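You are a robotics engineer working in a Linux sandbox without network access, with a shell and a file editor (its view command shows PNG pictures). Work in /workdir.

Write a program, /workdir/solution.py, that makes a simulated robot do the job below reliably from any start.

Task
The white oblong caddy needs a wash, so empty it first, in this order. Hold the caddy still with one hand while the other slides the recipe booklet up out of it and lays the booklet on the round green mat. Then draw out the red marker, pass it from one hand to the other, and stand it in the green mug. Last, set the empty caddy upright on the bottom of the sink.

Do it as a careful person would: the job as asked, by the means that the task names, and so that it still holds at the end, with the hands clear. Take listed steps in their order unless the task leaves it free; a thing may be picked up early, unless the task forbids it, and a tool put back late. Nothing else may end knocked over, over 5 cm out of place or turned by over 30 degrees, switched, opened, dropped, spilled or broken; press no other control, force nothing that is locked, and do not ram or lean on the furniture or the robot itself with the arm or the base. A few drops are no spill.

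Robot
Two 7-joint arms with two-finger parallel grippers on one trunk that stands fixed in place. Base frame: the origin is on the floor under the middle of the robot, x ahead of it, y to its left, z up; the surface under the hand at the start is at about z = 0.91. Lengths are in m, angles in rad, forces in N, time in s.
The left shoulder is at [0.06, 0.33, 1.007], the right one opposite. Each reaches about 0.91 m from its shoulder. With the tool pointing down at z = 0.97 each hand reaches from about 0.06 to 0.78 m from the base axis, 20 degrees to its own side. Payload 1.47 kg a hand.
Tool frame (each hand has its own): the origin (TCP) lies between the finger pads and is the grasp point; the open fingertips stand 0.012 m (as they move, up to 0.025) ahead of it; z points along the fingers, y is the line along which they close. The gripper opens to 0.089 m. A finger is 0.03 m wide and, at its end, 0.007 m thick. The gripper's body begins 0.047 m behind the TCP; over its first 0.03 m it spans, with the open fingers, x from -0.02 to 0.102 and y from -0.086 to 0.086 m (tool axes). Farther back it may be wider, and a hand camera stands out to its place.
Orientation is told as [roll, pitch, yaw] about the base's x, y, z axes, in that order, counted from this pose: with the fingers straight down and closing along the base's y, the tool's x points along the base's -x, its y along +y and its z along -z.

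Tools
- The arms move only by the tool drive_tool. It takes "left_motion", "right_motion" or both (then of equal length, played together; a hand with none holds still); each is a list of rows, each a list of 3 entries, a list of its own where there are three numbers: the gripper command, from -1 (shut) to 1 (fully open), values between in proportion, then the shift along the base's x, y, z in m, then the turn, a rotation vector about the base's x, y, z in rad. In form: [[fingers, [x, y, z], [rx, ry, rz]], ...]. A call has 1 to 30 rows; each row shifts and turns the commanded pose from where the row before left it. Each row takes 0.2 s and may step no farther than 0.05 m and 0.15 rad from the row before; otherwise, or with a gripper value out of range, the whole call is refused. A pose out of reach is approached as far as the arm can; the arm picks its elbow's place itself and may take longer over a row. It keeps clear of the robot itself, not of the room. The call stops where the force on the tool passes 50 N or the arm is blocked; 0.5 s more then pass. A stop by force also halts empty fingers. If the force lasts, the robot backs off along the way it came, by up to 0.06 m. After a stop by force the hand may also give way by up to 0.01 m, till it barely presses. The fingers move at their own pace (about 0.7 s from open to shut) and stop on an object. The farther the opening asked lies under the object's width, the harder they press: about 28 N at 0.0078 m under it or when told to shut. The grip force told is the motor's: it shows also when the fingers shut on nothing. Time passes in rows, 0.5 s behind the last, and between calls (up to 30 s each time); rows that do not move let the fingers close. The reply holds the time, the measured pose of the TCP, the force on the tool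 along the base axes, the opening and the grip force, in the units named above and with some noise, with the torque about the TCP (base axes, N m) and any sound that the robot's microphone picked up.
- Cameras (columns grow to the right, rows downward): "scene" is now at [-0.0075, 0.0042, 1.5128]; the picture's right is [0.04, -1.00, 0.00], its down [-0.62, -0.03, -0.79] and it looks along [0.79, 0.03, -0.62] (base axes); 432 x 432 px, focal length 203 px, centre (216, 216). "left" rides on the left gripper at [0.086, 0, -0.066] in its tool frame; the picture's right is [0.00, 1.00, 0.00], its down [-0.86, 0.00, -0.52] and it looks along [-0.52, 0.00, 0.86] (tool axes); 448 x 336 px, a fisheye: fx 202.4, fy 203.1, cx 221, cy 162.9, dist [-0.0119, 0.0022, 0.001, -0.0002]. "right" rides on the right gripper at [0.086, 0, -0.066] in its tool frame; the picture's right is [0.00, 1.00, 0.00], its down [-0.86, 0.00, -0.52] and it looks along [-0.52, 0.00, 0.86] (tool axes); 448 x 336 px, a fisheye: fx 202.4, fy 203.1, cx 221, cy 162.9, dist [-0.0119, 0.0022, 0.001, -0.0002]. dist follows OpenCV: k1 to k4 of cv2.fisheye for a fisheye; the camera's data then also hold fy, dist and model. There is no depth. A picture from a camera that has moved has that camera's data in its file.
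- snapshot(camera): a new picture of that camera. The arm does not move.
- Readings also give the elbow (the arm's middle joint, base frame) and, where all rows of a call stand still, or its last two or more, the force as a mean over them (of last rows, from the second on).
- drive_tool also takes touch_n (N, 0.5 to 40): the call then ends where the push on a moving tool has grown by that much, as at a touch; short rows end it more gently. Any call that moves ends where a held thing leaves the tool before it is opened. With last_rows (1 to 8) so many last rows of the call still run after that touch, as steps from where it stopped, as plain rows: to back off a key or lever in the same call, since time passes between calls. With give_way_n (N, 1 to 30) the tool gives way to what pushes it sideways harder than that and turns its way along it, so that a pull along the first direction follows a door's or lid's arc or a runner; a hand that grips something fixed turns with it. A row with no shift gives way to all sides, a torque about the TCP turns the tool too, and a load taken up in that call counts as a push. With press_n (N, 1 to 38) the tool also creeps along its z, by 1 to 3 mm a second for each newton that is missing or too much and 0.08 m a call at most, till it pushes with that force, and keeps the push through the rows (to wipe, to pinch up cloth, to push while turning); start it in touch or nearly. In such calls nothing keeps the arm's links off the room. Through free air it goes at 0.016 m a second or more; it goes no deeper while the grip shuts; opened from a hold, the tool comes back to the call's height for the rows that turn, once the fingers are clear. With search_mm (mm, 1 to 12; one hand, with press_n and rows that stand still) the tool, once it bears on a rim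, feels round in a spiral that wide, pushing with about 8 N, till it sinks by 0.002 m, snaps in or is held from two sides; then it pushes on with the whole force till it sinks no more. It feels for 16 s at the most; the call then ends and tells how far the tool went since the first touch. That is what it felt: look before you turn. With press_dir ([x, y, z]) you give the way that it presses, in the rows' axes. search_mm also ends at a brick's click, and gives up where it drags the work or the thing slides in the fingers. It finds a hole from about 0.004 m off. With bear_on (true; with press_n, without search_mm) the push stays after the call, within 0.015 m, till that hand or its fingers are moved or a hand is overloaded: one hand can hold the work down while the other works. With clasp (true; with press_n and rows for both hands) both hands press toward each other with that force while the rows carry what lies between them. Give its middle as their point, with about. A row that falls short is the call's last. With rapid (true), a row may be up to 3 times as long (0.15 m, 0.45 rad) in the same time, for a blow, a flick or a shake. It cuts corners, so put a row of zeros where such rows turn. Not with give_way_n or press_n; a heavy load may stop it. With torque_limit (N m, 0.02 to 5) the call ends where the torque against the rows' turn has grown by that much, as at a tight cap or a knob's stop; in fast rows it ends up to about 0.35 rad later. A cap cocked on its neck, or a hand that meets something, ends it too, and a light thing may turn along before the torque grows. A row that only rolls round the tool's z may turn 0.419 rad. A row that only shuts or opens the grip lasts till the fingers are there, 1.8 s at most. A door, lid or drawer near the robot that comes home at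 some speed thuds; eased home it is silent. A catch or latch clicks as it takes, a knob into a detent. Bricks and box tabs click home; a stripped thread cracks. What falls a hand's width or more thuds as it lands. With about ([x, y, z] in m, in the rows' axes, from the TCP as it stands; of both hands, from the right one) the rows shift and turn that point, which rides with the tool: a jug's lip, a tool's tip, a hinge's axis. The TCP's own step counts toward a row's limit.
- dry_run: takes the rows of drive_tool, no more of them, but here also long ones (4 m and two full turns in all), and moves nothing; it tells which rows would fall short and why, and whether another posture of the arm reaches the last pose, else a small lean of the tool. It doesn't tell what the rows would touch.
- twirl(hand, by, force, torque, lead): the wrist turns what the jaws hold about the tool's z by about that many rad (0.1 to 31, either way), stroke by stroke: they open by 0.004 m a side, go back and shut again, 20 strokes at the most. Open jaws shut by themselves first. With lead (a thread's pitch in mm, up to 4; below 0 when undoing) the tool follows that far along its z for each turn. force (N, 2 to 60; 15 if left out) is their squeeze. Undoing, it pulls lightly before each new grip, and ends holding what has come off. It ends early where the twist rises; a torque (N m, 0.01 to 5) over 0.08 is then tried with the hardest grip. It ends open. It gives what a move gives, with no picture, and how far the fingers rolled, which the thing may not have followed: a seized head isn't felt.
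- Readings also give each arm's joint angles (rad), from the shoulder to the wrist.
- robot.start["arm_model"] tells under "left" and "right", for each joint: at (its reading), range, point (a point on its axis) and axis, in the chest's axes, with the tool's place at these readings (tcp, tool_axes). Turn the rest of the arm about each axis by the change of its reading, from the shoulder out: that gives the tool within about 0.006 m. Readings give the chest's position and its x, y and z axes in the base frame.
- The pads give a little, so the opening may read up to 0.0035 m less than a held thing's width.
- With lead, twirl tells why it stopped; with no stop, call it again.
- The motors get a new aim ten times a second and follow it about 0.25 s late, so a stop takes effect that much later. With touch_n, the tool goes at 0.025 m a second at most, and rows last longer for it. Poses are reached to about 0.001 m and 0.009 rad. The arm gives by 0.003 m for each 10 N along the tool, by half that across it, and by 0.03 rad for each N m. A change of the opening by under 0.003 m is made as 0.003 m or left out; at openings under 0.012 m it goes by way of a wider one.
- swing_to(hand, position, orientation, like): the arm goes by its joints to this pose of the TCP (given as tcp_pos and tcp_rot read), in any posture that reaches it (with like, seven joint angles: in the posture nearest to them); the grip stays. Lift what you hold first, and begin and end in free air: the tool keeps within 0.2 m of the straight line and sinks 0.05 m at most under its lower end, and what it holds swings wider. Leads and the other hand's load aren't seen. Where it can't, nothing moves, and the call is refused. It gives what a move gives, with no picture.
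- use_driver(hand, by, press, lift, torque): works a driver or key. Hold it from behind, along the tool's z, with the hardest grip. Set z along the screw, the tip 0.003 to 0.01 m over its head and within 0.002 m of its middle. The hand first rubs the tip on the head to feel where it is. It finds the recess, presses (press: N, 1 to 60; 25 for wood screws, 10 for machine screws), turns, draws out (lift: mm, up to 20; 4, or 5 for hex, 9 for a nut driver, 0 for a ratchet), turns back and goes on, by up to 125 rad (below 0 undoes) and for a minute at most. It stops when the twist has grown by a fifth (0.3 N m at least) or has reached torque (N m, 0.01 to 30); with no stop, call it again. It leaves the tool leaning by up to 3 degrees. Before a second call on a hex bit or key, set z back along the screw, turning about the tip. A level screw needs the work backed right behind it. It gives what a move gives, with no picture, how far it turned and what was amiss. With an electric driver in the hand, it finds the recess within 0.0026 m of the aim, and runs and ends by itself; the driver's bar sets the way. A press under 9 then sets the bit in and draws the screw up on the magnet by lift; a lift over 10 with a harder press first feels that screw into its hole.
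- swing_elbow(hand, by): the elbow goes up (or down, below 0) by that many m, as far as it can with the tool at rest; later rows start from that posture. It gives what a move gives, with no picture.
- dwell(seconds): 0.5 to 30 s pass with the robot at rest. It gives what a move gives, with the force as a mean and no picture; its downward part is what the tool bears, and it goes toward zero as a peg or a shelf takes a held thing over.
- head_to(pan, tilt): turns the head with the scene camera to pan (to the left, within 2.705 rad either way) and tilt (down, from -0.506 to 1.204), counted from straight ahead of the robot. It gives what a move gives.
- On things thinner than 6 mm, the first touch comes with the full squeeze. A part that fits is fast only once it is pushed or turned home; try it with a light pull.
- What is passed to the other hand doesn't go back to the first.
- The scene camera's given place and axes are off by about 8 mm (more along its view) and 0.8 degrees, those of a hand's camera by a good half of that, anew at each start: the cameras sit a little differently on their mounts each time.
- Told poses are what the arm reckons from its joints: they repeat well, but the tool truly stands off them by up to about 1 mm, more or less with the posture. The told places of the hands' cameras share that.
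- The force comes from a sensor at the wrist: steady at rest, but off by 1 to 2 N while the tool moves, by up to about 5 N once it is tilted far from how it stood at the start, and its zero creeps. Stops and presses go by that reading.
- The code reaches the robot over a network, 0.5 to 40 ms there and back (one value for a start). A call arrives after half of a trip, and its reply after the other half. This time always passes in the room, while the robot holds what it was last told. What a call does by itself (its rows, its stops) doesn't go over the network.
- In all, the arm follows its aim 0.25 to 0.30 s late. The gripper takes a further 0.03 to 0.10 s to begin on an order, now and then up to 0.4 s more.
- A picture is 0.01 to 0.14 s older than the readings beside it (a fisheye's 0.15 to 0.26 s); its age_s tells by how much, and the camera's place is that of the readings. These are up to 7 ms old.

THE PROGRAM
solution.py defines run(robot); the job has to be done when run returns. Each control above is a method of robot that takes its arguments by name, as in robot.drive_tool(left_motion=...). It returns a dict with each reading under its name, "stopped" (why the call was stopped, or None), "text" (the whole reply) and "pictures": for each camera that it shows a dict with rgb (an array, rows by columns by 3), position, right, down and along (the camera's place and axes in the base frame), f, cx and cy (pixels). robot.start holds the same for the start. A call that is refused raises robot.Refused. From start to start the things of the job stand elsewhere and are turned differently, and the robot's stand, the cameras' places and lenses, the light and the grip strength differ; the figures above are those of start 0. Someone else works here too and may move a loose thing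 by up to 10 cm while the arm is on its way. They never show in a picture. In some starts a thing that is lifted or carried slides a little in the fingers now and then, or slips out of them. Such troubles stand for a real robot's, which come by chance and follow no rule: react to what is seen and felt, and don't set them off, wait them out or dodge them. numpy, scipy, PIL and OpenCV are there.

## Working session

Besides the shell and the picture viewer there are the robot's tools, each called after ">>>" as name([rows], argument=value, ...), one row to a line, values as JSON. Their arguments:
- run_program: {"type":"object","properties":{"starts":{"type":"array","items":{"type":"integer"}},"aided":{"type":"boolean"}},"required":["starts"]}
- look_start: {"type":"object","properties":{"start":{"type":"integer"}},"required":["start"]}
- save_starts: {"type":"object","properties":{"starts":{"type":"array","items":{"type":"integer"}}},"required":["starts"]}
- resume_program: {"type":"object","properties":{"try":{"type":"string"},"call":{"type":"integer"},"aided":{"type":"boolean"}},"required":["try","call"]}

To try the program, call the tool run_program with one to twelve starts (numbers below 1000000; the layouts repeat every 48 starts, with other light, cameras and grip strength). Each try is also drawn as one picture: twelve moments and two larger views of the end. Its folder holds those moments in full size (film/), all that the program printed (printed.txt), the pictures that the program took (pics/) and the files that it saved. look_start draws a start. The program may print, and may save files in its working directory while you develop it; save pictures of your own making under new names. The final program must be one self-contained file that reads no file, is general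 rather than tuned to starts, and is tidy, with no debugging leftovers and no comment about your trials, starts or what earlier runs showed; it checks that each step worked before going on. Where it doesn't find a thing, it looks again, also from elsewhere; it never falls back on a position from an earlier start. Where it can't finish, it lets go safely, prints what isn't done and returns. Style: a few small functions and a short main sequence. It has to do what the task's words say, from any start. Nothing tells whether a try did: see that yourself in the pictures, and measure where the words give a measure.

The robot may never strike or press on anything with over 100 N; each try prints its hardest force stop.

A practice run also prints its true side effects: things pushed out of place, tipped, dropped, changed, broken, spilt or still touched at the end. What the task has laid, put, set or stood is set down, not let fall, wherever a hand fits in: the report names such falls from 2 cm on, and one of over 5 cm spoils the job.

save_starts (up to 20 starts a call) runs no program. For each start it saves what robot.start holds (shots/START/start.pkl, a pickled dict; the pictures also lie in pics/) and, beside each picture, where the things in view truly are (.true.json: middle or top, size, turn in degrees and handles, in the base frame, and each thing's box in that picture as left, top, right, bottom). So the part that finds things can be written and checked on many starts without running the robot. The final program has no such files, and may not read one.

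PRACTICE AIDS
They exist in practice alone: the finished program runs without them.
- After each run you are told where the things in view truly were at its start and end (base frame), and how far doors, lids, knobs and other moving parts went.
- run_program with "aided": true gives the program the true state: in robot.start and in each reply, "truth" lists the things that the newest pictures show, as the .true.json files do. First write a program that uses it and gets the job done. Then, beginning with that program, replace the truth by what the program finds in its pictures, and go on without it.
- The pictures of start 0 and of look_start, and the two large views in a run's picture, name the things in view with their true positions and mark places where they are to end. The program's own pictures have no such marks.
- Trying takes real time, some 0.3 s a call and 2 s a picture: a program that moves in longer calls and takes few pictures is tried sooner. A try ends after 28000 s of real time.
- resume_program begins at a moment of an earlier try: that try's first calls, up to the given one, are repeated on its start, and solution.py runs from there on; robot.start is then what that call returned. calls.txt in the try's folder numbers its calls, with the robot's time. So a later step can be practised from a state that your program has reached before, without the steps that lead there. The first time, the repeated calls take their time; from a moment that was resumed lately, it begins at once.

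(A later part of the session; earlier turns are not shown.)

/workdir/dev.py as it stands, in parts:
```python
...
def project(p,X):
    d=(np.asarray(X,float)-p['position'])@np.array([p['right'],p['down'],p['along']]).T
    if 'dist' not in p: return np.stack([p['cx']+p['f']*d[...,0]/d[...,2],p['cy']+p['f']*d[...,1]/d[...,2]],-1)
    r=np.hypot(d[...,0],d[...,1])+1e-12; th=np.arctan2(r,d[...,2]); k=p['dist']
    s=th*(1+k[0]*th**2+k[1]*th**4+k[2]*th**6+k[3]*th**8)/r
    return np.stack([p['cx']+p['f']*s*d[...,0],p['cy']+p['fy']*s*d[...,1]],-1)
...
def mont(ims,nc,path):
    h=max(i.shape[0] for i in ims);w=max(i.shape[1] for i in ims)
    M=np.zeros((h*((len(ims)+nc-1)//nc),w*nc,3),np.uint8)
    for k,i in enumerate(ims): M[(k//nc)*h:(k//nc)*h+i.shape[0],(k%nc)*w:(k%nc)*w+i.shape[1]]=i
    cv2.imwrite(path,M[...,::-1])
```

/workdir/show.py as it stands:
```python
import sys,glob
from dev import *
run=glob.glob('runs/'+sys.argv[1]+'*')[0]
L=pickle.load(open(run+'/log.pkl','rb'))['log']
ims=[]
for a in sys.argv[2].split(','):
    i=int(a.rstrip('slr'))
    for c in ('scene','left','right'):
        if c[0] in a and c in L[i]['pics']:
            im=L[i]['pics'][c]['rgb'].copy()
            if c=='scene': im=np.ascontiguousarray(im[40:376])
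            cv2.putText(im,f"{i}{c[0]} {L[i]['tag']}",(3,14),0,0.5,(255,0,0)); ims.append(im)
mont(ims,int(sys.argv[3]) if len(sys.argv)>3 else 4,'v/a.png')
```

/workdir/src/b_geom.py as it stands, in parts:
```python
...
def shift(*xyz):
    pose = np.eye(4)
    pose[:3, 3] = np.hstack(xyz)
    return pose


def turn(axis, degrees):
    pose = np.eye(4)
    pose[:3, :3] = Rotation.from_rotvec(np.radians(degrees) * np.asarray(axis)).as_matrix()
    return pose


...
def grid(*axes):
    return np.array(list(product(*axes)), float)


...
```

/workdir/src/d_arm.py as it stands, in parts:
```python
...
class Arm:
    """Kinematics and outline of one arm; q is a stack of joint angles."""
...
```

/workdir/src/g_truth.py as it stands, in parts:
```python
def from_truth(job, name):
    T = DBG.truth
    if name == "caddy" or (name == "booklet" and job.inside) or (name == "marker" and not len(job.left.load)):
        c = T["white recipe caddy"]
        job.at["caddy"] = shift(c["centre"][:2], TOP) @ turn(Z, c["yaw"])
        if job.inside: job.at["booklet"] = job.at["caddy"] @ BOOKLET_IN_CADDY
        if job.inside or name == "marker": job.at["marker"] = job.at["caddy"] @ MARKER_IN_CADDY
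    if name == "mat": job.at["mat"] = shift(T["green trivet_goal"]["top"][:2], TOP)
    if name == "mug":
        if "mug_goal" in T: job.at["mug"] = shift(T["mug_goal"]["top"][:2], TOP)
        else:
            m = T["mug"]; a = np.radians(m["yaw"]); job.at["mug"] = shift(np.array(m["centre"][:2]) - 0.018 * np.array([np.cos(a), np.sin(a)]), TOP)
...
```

```bash
cd /workdir/runs; for d in 009_start*; do echo "== $d $(cat $d/printed.txt | head -2)"; grep -E "STOP|extra|gripped|taken|reach|short|real" $d/dbg.txt | grep -v "touch_n': [34]" | sed -E 's/q=\[[^]]*\]//' | cut -c1-330 | tr '\n' ';' | sed -E 's/ +/ /g; s/# //g; s/(\.[0-9]{4})[0-9]+/\1/g'; echo; grep MOVED $d/dbg.txt | grep -v white| cut -c1-120; done
```

```text
== 009_start12 
 caddy gripped True; booklet gripped True 1; out of reach lay; reach 0.2034 0.2096; out of reach draw_marker; caddy gripped True; marker gripped True 40; marker taken True 4 (0.052, -45); short of floor 0.0022; short of floor -0.0001;real 299.9396;
== 009_start17 
 out of reach hold_caddy; caddy gripped True; caddy gripped True; booklet gripped True 7; reach 0.2032 0.2092; marker gripped True 39; marker taken True 6 (0.048, -58); short of floor 0.0021; short of floor -9.9999e-05;real 326.7415;
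== 009_start2 
 caddy gripped True; booklet gripped True 22; reach 0.2032 0.2092; marker gripped True 35; marker taken True 5 (0.048, -58); short of floor 0.0022; short of floor 9.9999e-05;real 272.0745;
== 009_start21 
 caddy gripped True; booklet gripped True 15; reach 0.1728 0.1944; marker gripped True 41; marker taken True 8 (0.052, -45); short of floor 0.0019; short of floor 0.0050;real 244.4025;
== 009_start26 
 caddy gripped True; booklet gripped True 28; reach 0.2019 0.2096; marker gripped True 39; marker taken True 6 (0.044, -58); short of floor 0.0004; short of floor -0.0011;real 242.2659;
== 009_start3 
 caddy gripped True; booklet gripped True 23; reach 0.2039 0.2092; marker gripped True 39; marker taken True 6 (0.044, -58); short of floor 0.0015; short of floor 0.0001;real 253.1220;
== 009_start30 
 caddy gripped True; booklet gripped True 47; reach 0.2166 0.2096; marker gripped True 46; marker taken True 5 (0.052, -45); short of floor 0.0017; short of floor 0.0001;real 232.2032;
== 009_start4 
 caddy gripped True; booklet gripped True 14; reach 0.1883 0.1945; marker gripped True 46; marker taken True 7 (0.052, -45); short of floor 0.0012; short of floor -0.0001;real 269.8679;
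== 009_start5 
 caddy gripped True; booklet gripped True 22; reach 0.2018 0.2092; marker gripped True 40; 88.1 l n=12 p=[0.4546, -0.1442, 1.149] w=0.0 F=[1.3, -0.5, -1.0] STOP stopped in row 12 (left hand): the held thing left the tool; the commanded pose is now the measured one ; marker taken False 6 (0.044, -58); short of floor -0.0077; extra {'heard': 'thud, thud'}; short of floor 0.0060;real 234.5563;
== 009_start6 
 caddy gripped True; booklet gripped True 23; reach 0.2103 0.2092; marker gripped True 37; marker taken True 6 (0.048, -58); short of floor 0.0013; short of floor 0.0051;real 225.9101;
== 009_start7 
 out of reach hold_caddy; caddy gripped True; caddy gripped True; booklet gripped True 15; reach 0.1892 0.1945; marker gripped True 37; marker taken True 6 (0.048, -58); short of floor 0.0020; short of floor 0.0002;real 306.8125;
== 009_start9 
 out of reach hold_caddy; caddy gripped True; caddy gripped True; booklet gripped True 5; reach 0.1716 0.1796; marker gripped True 40; marker taken True 8 (0.052, -45); short of floor 0.0014; 181.4 l n=5 p=[0.4775, -0.0522, 1.035] w=0.0 F=[0.0, -0.9, 0.3] STOP stopped in row 5 (left hand): the held thing left the tool; the commanded pose is now the measured one ; short of floor -0.0150;real 304.0381;
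```

```bash
cd /workdir/runs; f(){ sed -E 's/q=\[[^]]*\]//; s/\(\[([^]]*)\], ([-0-9.]*), ([0-9]*)\)/\1 y\2 t\3/g' | cut -c1-${1:-260}; }; grep -B3 -A12 "marker gripped" 009_start5/dbg.txt | f; echo; grep -B8 -A3 "left the tool" 009_start9/dbg.txt | f; echo; grep -A16 "booklet gripped" 009_start21/dbg.txt | f 200
```

```text
  81.6 l n=2  p=[0.4079, -0.0703, 1.0863] w=0.0456 F=[1.1, -0.2, -0.7]   
  84.2 l n=3 {'touch_n': 6} p=[0.4179, -0.0866, 1.0412] w=0.0456 F=[1.2, -0.6, -0.8]   
  85.3 l n=1  p=[0.4179, -0.0863, 1.0409] w=0.0148 F=[1.3, -0.2, -1.1]   
   # marker gripped True 40
  88.1 l n=12  p=[0.4546, -0.1442, 1.149] w=0.0 F=[1.3, -0.5, -1.0]  STOP stopped in row 12 (left hand): the held thing left the tool; the commanded pose is now the measured one 
   look 9 marker out {'white reci': 0.398, -0.026, 0.957 y-58.0 t0, 'recipe boo': 0.397, -0.24, 0.919 y33.0 t90, 'red marker': 0.434, -0.11, 1.04 y-48.0 t29, 'marker cap': 0.45, -0.135, 1.092 y-48.0 t29, 'mug': 0.617, -0.022, 0.957 y113.0 t0}
   # prices [3.8 4.  4.6 5.8 5.2 9.7 6.9 inf 9.7 inf]
   # plan left 70 11.3
 101.5 l n=15  p=[0.4739, -0.0408, 1.1759] w=0.0 F=[1.9, -1.2, -1.7]   
   # plan right 63 11.6
 107.0 r n=20  p=[0.5126, -0.1009, 1.1479] w=0.0399 F=[0.0, -0.1, 1.4]   
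   look 10 locate marker {'white reci': 0.398, -0.026, 0.957 y-58.0 t0, 'recipe boo': 0.397, -0.24, 0.919 y33.0 t90, 'red marker': 0.434, -0.11, 1.04 y-48.0 t29, 'marker cap': 0.45, -0.135, 1.092 y-48.0 t29, 'mug': 0.617, -0.022, 0.957 y113.0 t0}
 108.1 r n=2  p=[0.5125, -0.1009, 1.1475] w=0.0399 F=[0.2, 0.0, 1.1]   
 111.3 r n=4 {'touch_n': 6} p=[0.4851, -0.0434, 1.1315] w=0.0399 F=[-0.1, 0.1, 1.4]   
 112.4 r n=1  p=[0.4852, -0.0436, 1.1315] w=0.0 F=[-0.1, 0.2, 1.3]   
   # marker taken False 6 (0.044, -58)

   # plan right 22 1.0
 168.3 r n=20  p=[0.36, -0.2503, 1.27] w=0.0888 F=[-0.7, -0.2, -0.2]   
   # plan left 7 1.6
 174.1 l n=18  p=[0.4782, -0.0513, 1.0497] w=0.0888 F=[0.4, -0.5, 0.4]   
   look 18 locate caddy {'white reci': 0.478, -0.051, 0.957 y-41.0 t0, 'recipe boo': 0.405, -0.292, 0.919 y-176.0 t90, 'red marker': 0.778, 0.044, 0.966 y-60.0 t21, 'mug': 0.775, 0.051, 0.957 y66.0 t0, 'marker cap': 0.794, 0.057, 1.022 y-60.0 t21}
 175.1 l n=2  p=[0.4778, -0.0499, 1.05] w=0.0888 F=[0.0, -0.8, 0.2]   
 178.3 l n=4 {'touch_n': 6} p=[0.4779, -0.051, 0.9853] w=0.0888 F=[0.2, -0.3, 0.3]   
 179.9 l n=1  p=[0.4779, -0.0509, 0.9854] w=0.058 F=[-0.3, -0.9, 0.1]   
 181.4 l n=5  p=[0.4775, -0.0522, 1.035] w=0.0 F=[0.0, -0.9, 0.3]  STOP stopped in row 5 (left hand): the held thing left the tool; the commanded pose is now the measured one 
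   # plan left 94 1.7
 188.7 l n=14  p=[0.6069, 0.2958, 1.0255] w=0.0 F=[0.3, -0.4, 0.3]   
   look 19 over sink {'white reci': 0.479, -0.05, 0.957 y-41.0 t0, 'recipe boo': 0.405, -0.292, 0.919 y-176.0 t90, 'marker cap': 0.794, 0.057, 1.022 y-60.0 t21, 'mug': 0.775, 0.051, 0.957 y66.0 t0, 'plug': 0.881, 0.565, 0.926 y-90.0 t0}

   # booklet gripped True 15
  41.5 r n=12  p=[0.394, -0.0846, 1.2288] w=0.006 F=[0.3, 0.1, -0.4]   
   look 3 booklet out {'white reci': 0.402, -0.118, 0.957 y-7.0 t0, 'recipe boo': 0.393, -0.093, 1.134 y-7.0 t5, 'red marker': 0.426, -0.136, 0.961 y8.0 t32, 'marker cap': 0.458, -0.141, 1.011 y8.0 t3
   # plan right 46 9.6
  48.2 r n=24  p=[0.3883, -0.3082, 1.1057] w=0.006 F=[-0.3, 0.7, -0.7]   
   look 4 locate mat {'white reci': 0.402, -0.118, 0.957 y-7.0 t0, 'recipe boo': 0.323, -0.292, 1.035 y-104.0 t43, 'red marker': 0.426, -0.136, 0.961 y8.0 t32, 'marker cap': 0.458, -0.141, 1.011 y8.0 
  49.4 r n=3  p=[0.3885, -0.3085, 1.0711] w=0.006 F=[-0.1, 0.6, -0.6]   
  52.4 r n=13 {'touch_n': 3} p=[0.3879, -0.308, 1.0397] w=0.006 F=[-0.5, 0.8, -0.1]  STOP stopped in row 12 (right hand): the force on the tool changed by as much as was asked; the commanded pose now 
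   look 5 booklet touch {'white reci': 0.402, -0.118, 0.957 y-7.0 t0, 'recipe boo': 0.321, -0.292, 0.97 y-105.0 t45, 'marker cap': 0.457, -0.141, 1.011 y8.0 t32, 'mug': 0.659, -0.165, 0.957 y-39.0 t0}
   # reach 0.17280903930212474 0.19449999999999995
  53.6 r n=1  p=[0.3887, -0.309, 1.0395] w=0.0421 F=[-0.2, 0.6, 0.1]   
  56.4 r n=11  p=[0.4213, -0.3166, 0.9568] w=0.0421 F=[-0.3, 0.9, 0.1]   
   look 6 booklet low {'white reci': 0.402, -0.118, 0.957 y-7.0 t0, 'recipe boo': 0.291, -0.286, 0.919 y-105.0 t90, 'marker cap': 0.458, -0.141, 1.011 y8.0 t32, 'mug': 0.659, -0.165, 0.957 y-39.0 t0}
  59.2 r n=11  p=[0.4617, -0.3282, 0.9575] w=0.0421 F=[-0.2, 0.8, 0.0]   
  60.5 r n=4  p=[0.4621, -0.3278, 1.017] w=0.0421 F=[-0.5, 0.8, -0.2]   
   look 7 booklet laid {'white reci': 0.402, -0.118, 0.957 y-7.0 t0, 'recipe boo': 0.291, -0.286, 0.919 y-105.0 t90, 'marker cap': 0.458, -0.141, 1.011 y8.0 t32, 'mug': 0.659, -0.165, 0.957 y-39.0 t0}
  61.5 l n=1  p=[0.3399, -0.1109, 0.9897] w=0.0883 F=[0.6, -0.2, 1.0]   
```

```bash
cd /workdir/runs; for d in 009_start*; do echo "== $d"; grep -E "MOVED|gripped" $d/dbg.txt | cut -c1-120 | head -4; done | tr '\n' ' ' | sed 's/== /\n/g; s/white recipe caddy//g; s/  */ /g' | cut -c1-300; cd ..; python3 show.py 009_start5 9slr,10r 4
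```

```text
009_start12 # caddy gripped True # booklet gripped True 1 # caddy gripped True MOVED [0.734, -0.146, 0.957] 8.0 -> [0.441, -0.05, 0.957] 8.0 
009_start17 # caddy gripped True MOVED [0.668, -0.107, 0.957] 118.0 -> [0.481, -0.05, 0.957] 89.0 # caddy gripped True # booklet gripped True 7 
009_start2 # caddy gripped True # booklet gripped True 22 # marker gripped True 35 MOVED [0.421, -0.107, 0.957] -106.0 -> [0.422, -0.107, 1.006] -106.0 
009_start21 # caddy gripped True # booklet gripped True 15 # marker gripped True 41 MOVED [0.402, -0.116, 0.957] -7.0 -> [0.403, -0.116, 1.005] -7.0 
009_start26 # caddy gripped True # booklet gripped True 28 # marker gripped True 39 MOVED [0.59, 0.029, 0.959] 180.0 -> [0.59, 0.029, 1.006] 180.0 
009_start3 # caddy gripped True # booklet gripped True 23 # marker gripped True 39 MOVED [0.351, 0.011, 0.957] 174.0 -> [0.351, 0.011, 1.007] 174.0 
009_start30 # caddy gripped True # booklet gripped True 47 # marker gripped True 46 MOVED [0.579, 0.051, 0.957] -1.0 -> [0.579, 0.051, 1.008] -2.0 
009_start4 # caddy gripped True # booklet gripped True 14 # marker gripped True 46 MOVED [0.375, -0.069, 0.957] -41.0 -> [0.375, -0.07, 1.007] -41.0 
009_start5 # caddy gripped True # booklet gripped True 22 # marker gripped True 40 MOVED [0.398, -0.026, 0.957] -58.0 -> [0.398, -0.025, 1.007] -58.0 
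009_start6 # caddy gripped True # booklet gripped True 23 # marker gripped True 37 MOVED [0.58, -0.085, 0.957] 126.0 -> [0.58, -0.084, 1.006] 126.0 
009_start7 # caddy gripped True MOVED [0.718, -0.06, 0.957] 126.0 -> [0.519, -0.1, 0.957] 125.0 # caddy gripped True # booklet gripped True 15 
009_start9 # caddy gripped True MOVED [0.556, 0.034, 0.959] -41.0 -> [0.479, -0.05, 0.959] -41.0 # caddy gripped True # booklet gripped True 5 
```

View /workdir/v/a.png

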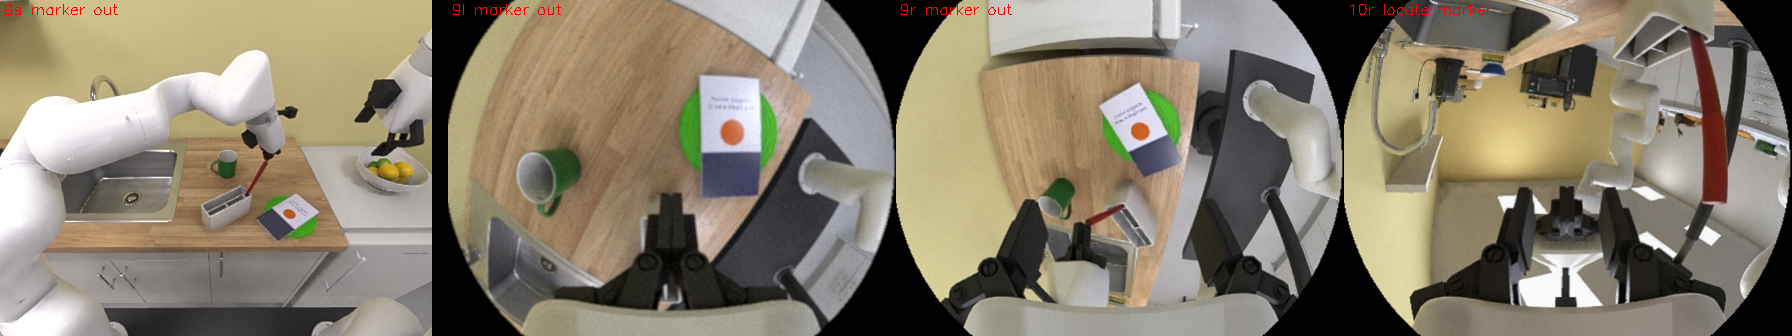

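```bash
cd /workdir; cat > data.py <<'E'
import glob,pickle,numpy as np,solution as S
from dev import *
def load(run):
    d=pickle.load(open(glob.glob('runs/'+run)[0]+'/log.pkl','rb')); return d['start'],d['log']
def tpose(T,name):
    if name=='caddy': c=T['white recipe caddy']; return S.shift(c['centre'][:2],c['centre'][2]-0.047)@S.turn(S.Z,c['yaw'])
    if name=='mat': return S.shift(T['green trivet_goal']['top'][:2],0.91)
    if name=='sink': return S.shift(T['sink bowl inside_goal']['top'][:2],0.91)
    if name=='mug':
        if 'mug_goal' in T: return S.shift(T['mug_goal']['top'][:2],0.91)
        m=T['mug'];a=np.radians(m['yaw']);return S.shift(np.array(m['centre'][:2])-0.018*np.array([np.cos(a),np.sin(a)]),0.91)
def spheres(start,e):
    out=[]
    for h in ('left','right'):
        A=S.Arm(h,start);a=e['arms'][h];A.q=a['q'];A.width=max(a['width'],0.001);out.append(A.spheres())
    return np.vstack(out)
E
cat > col0.py <<'E'
from data import *
for run in sorted(glob.glob('runs/009*')):
    st,L=load(run[5:]);T=L[0]['truth'];sink=tpose(T,'sink')
    P=S.grid(np.arange(0.42,0.8,0.01),np.arange(-0.45,0.05,0.01),[0.91])
    print(run[9:],end=' ')
    for c in ('scene','left','right'):
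        o=[]
        for e in L:
            p=e['pics'][c];uv=project(p,P).round().astype(int);h,w=p['rgb'].shape[:2]
            ok=(uv>=0).all(1)&(uv[:,0]<w)&(uv[:,1]<h)&(np.hypot(uv[:,0]-p['cx'],uv[:,1]-p['cy'])<215)
            v=p['rgb'][uv[ok,1],uv[ok,0]].astype(float)+4
            v=v[(v[:,0]>v[:,1]*1.1)&(v[:,1]>v[:,2]*1.1)&(v[:,1]>50)]
            if len(v)>300:o.append(np.median(np.log(np.c_[v[:,0]/v[:,1],v[:,2]/v[:,1],v[:,1]/128]),0))
        o=np.array(o);print(c[0],' '.join('%.2f(%.2f)'%(a,b) for a,b in zip(o.mean(0),o.std(0))),end=' | ')
    print()
E
python3 col0.py; python3 show.py 009_start26 0slr,1l,2r,3r,4r,9l,10l,11r,14r,18l 4
```

```text
start12 s 0.17(0.00) -0.34(0.01) 0.09(0.08) | l 0.21(0.01) -0.33(0.03) -0.05(0.05) | r 0.26(0.01) -0.35(0.04) 0.12(0.05) | 
start17 s 0.22(0.01) -0.31(0.01) 0.03(0.10) | l 0.22(0.01) -0.30(0.02) 0.09(0.06) | r 0.19(0.01) -0.27(0.03) 0.17(0.05) | 
start2 s 0.19(0.00) -0.32(0.00) -0.04(0.07) | l 0.17(0.01) -0.31(0.02) 0.13(0.06) | r 0.17(0.00) -0.30(0.02) 0.14(0.06) | 
start21 s 0.24(0.01) -0.36(0.00) -0.04(0.10) | l 0.24(0.02) -0.38(0.01) 0.16(0.08) | r 0.23(0.01) -0.34(0.02) 0.10(0.07) | 
start26 s 0.19(0.00) -0.32(0.00) -0.03(0.03) | l 0.23(0.02) -0.34(0.03) 0.02(0.09) | r 0.23(0.01) -0.30(0.02) -0.03(0.04) | 
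start3 s 0.24(0.00) -0.42(0.01) 0.08(0.08) | l 0.21(0.01) -0.36(0.04) 0.11(0.05) | r 0.19(0.01) -0.39(0.03) 0.09(0.05) | 
start30 s 0.21(0.01) -0.36(0.01) 0.07(0.06) | l 0.18(0.02) -0.34(0.03) 0.09(0.08) | r 0.23(0.01) -0.37(0.02) 0.12(0.07) | 
start4 s 0.19(0.00) -0.32(0.00) 0.01(0.05) | l 0.19(0.02) -0.30(0.01) 0.04(0.08) | r 0.19(0.01) -0.30(0.01) 0.12(0.05) | 
start5 s 0.22(0.01) -0.32(0.01) 0.03(0.10) | l 0.17(0.01) -0.27(0.01) 0.10(0.08) | r 0.18(0.01) -0.30(0.01) 0.12(0.08) | 
start6 s 0.22(0.01) -0.32(0.01) 0.05(0.06) | l 0.22(0.01) -0.29(0.02) 0.01(0.06) | r 0.21(0.01) -0.33(0.01) -0.08(0.04) | 
start7 s 0.15(0.00) -0.31(0.01) 0.08(0.03) | l 0.23(0.01) -0.35(0.02) 0.09(0.06) | r 0.21(0.01) -0.36(0.02) 0.06(0.05) | 
start9 s 0.24(0.01) -0.31(0.01) 0.21(0.12) | l 0.20(0.01) -0.31(0.02) 0.21(0.07) | r 0.22(0.01) -0.32(0.01) 0.11(0.04) | 
```

View /workdir/v/a.png

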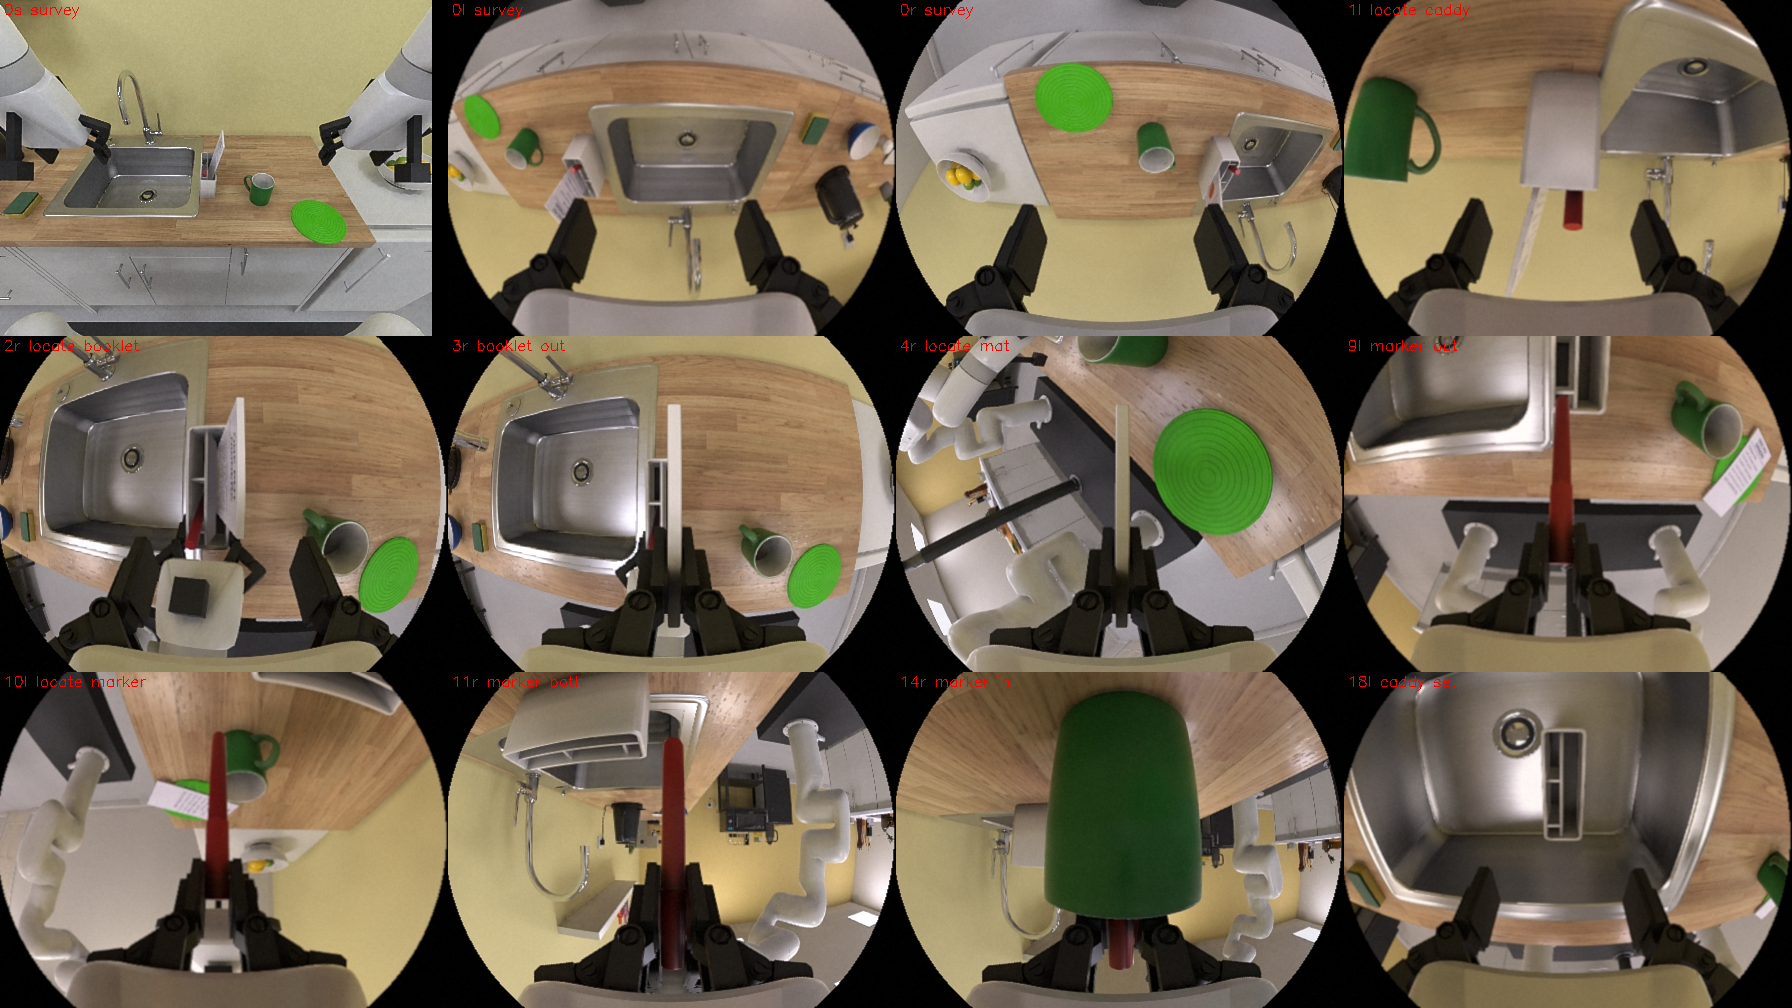

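```bash
cd /workdir; cat > col1.py <<'E'
from data import *
import sys
def ramp(v,a,b): return np.clip((v-a)/(b-a),0,1)
ims=[]
for run,sel in (('009_start26','0s,0r,1l,2r'),('009_start12','0s,0l,1l,2r'),('009_start3','0s,0r,1l,4r')):
    st,L=load(run)
    for a in sel.split(','):
        c=dict(s='scene',l='left',r='right')[a[-1]];p=L[0]['pics'][c]
        P=S.grid(np.arange(0.42,0.8,0.01),np.arange(-0.45,0.05,0.01),[0.91]);uv=project(p,P).round().astype(int);h,w=p['rgb'].shape[:2]
        ok=(uv>=0).all(1)&(uv[:,0]<w)&(uv[:,1]<h);wood=np.median(p['rgb'][uv[ok,1],uv[ok,0]],0)
        im=L[int(a[:-1])]['pics'][c]['rgb']
        if c=='scene': im=im[40:376]
        r,g,b=np.log(cv2.GaussianBlur(im*np.float32([172,140,100]/wood),(0,0),0.7)+8).transpose(2,0,1)
        ims+=[im,np.uint8(255*np.dstack([ramp(r-b,-0.1,0.7)]*3))] if len(sys.argv)<2 else [np.uint8(255*np.dstack([ramp(r-g,-0.1,0.3)]*3)),np.uint8(255*np.dstack([ramp(r-g,0.4,1),ramp(g-r,0.1,0.5)*ramp(r-b,0.2,0.5),ramp(g-r,0.1,0.5)*ramp(r-b,0.5,0.2)]))]
mont([cv2.resize(i,None,fx=.75,fy=.75,interpolation=cv2.INTER_AREA) for i in ims],6,'v/a.png' if len(sys.argv)<2 else 'v/b.png')
E
python3 col1.py; python3 col1.py 1
```

```text
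(no output)
```

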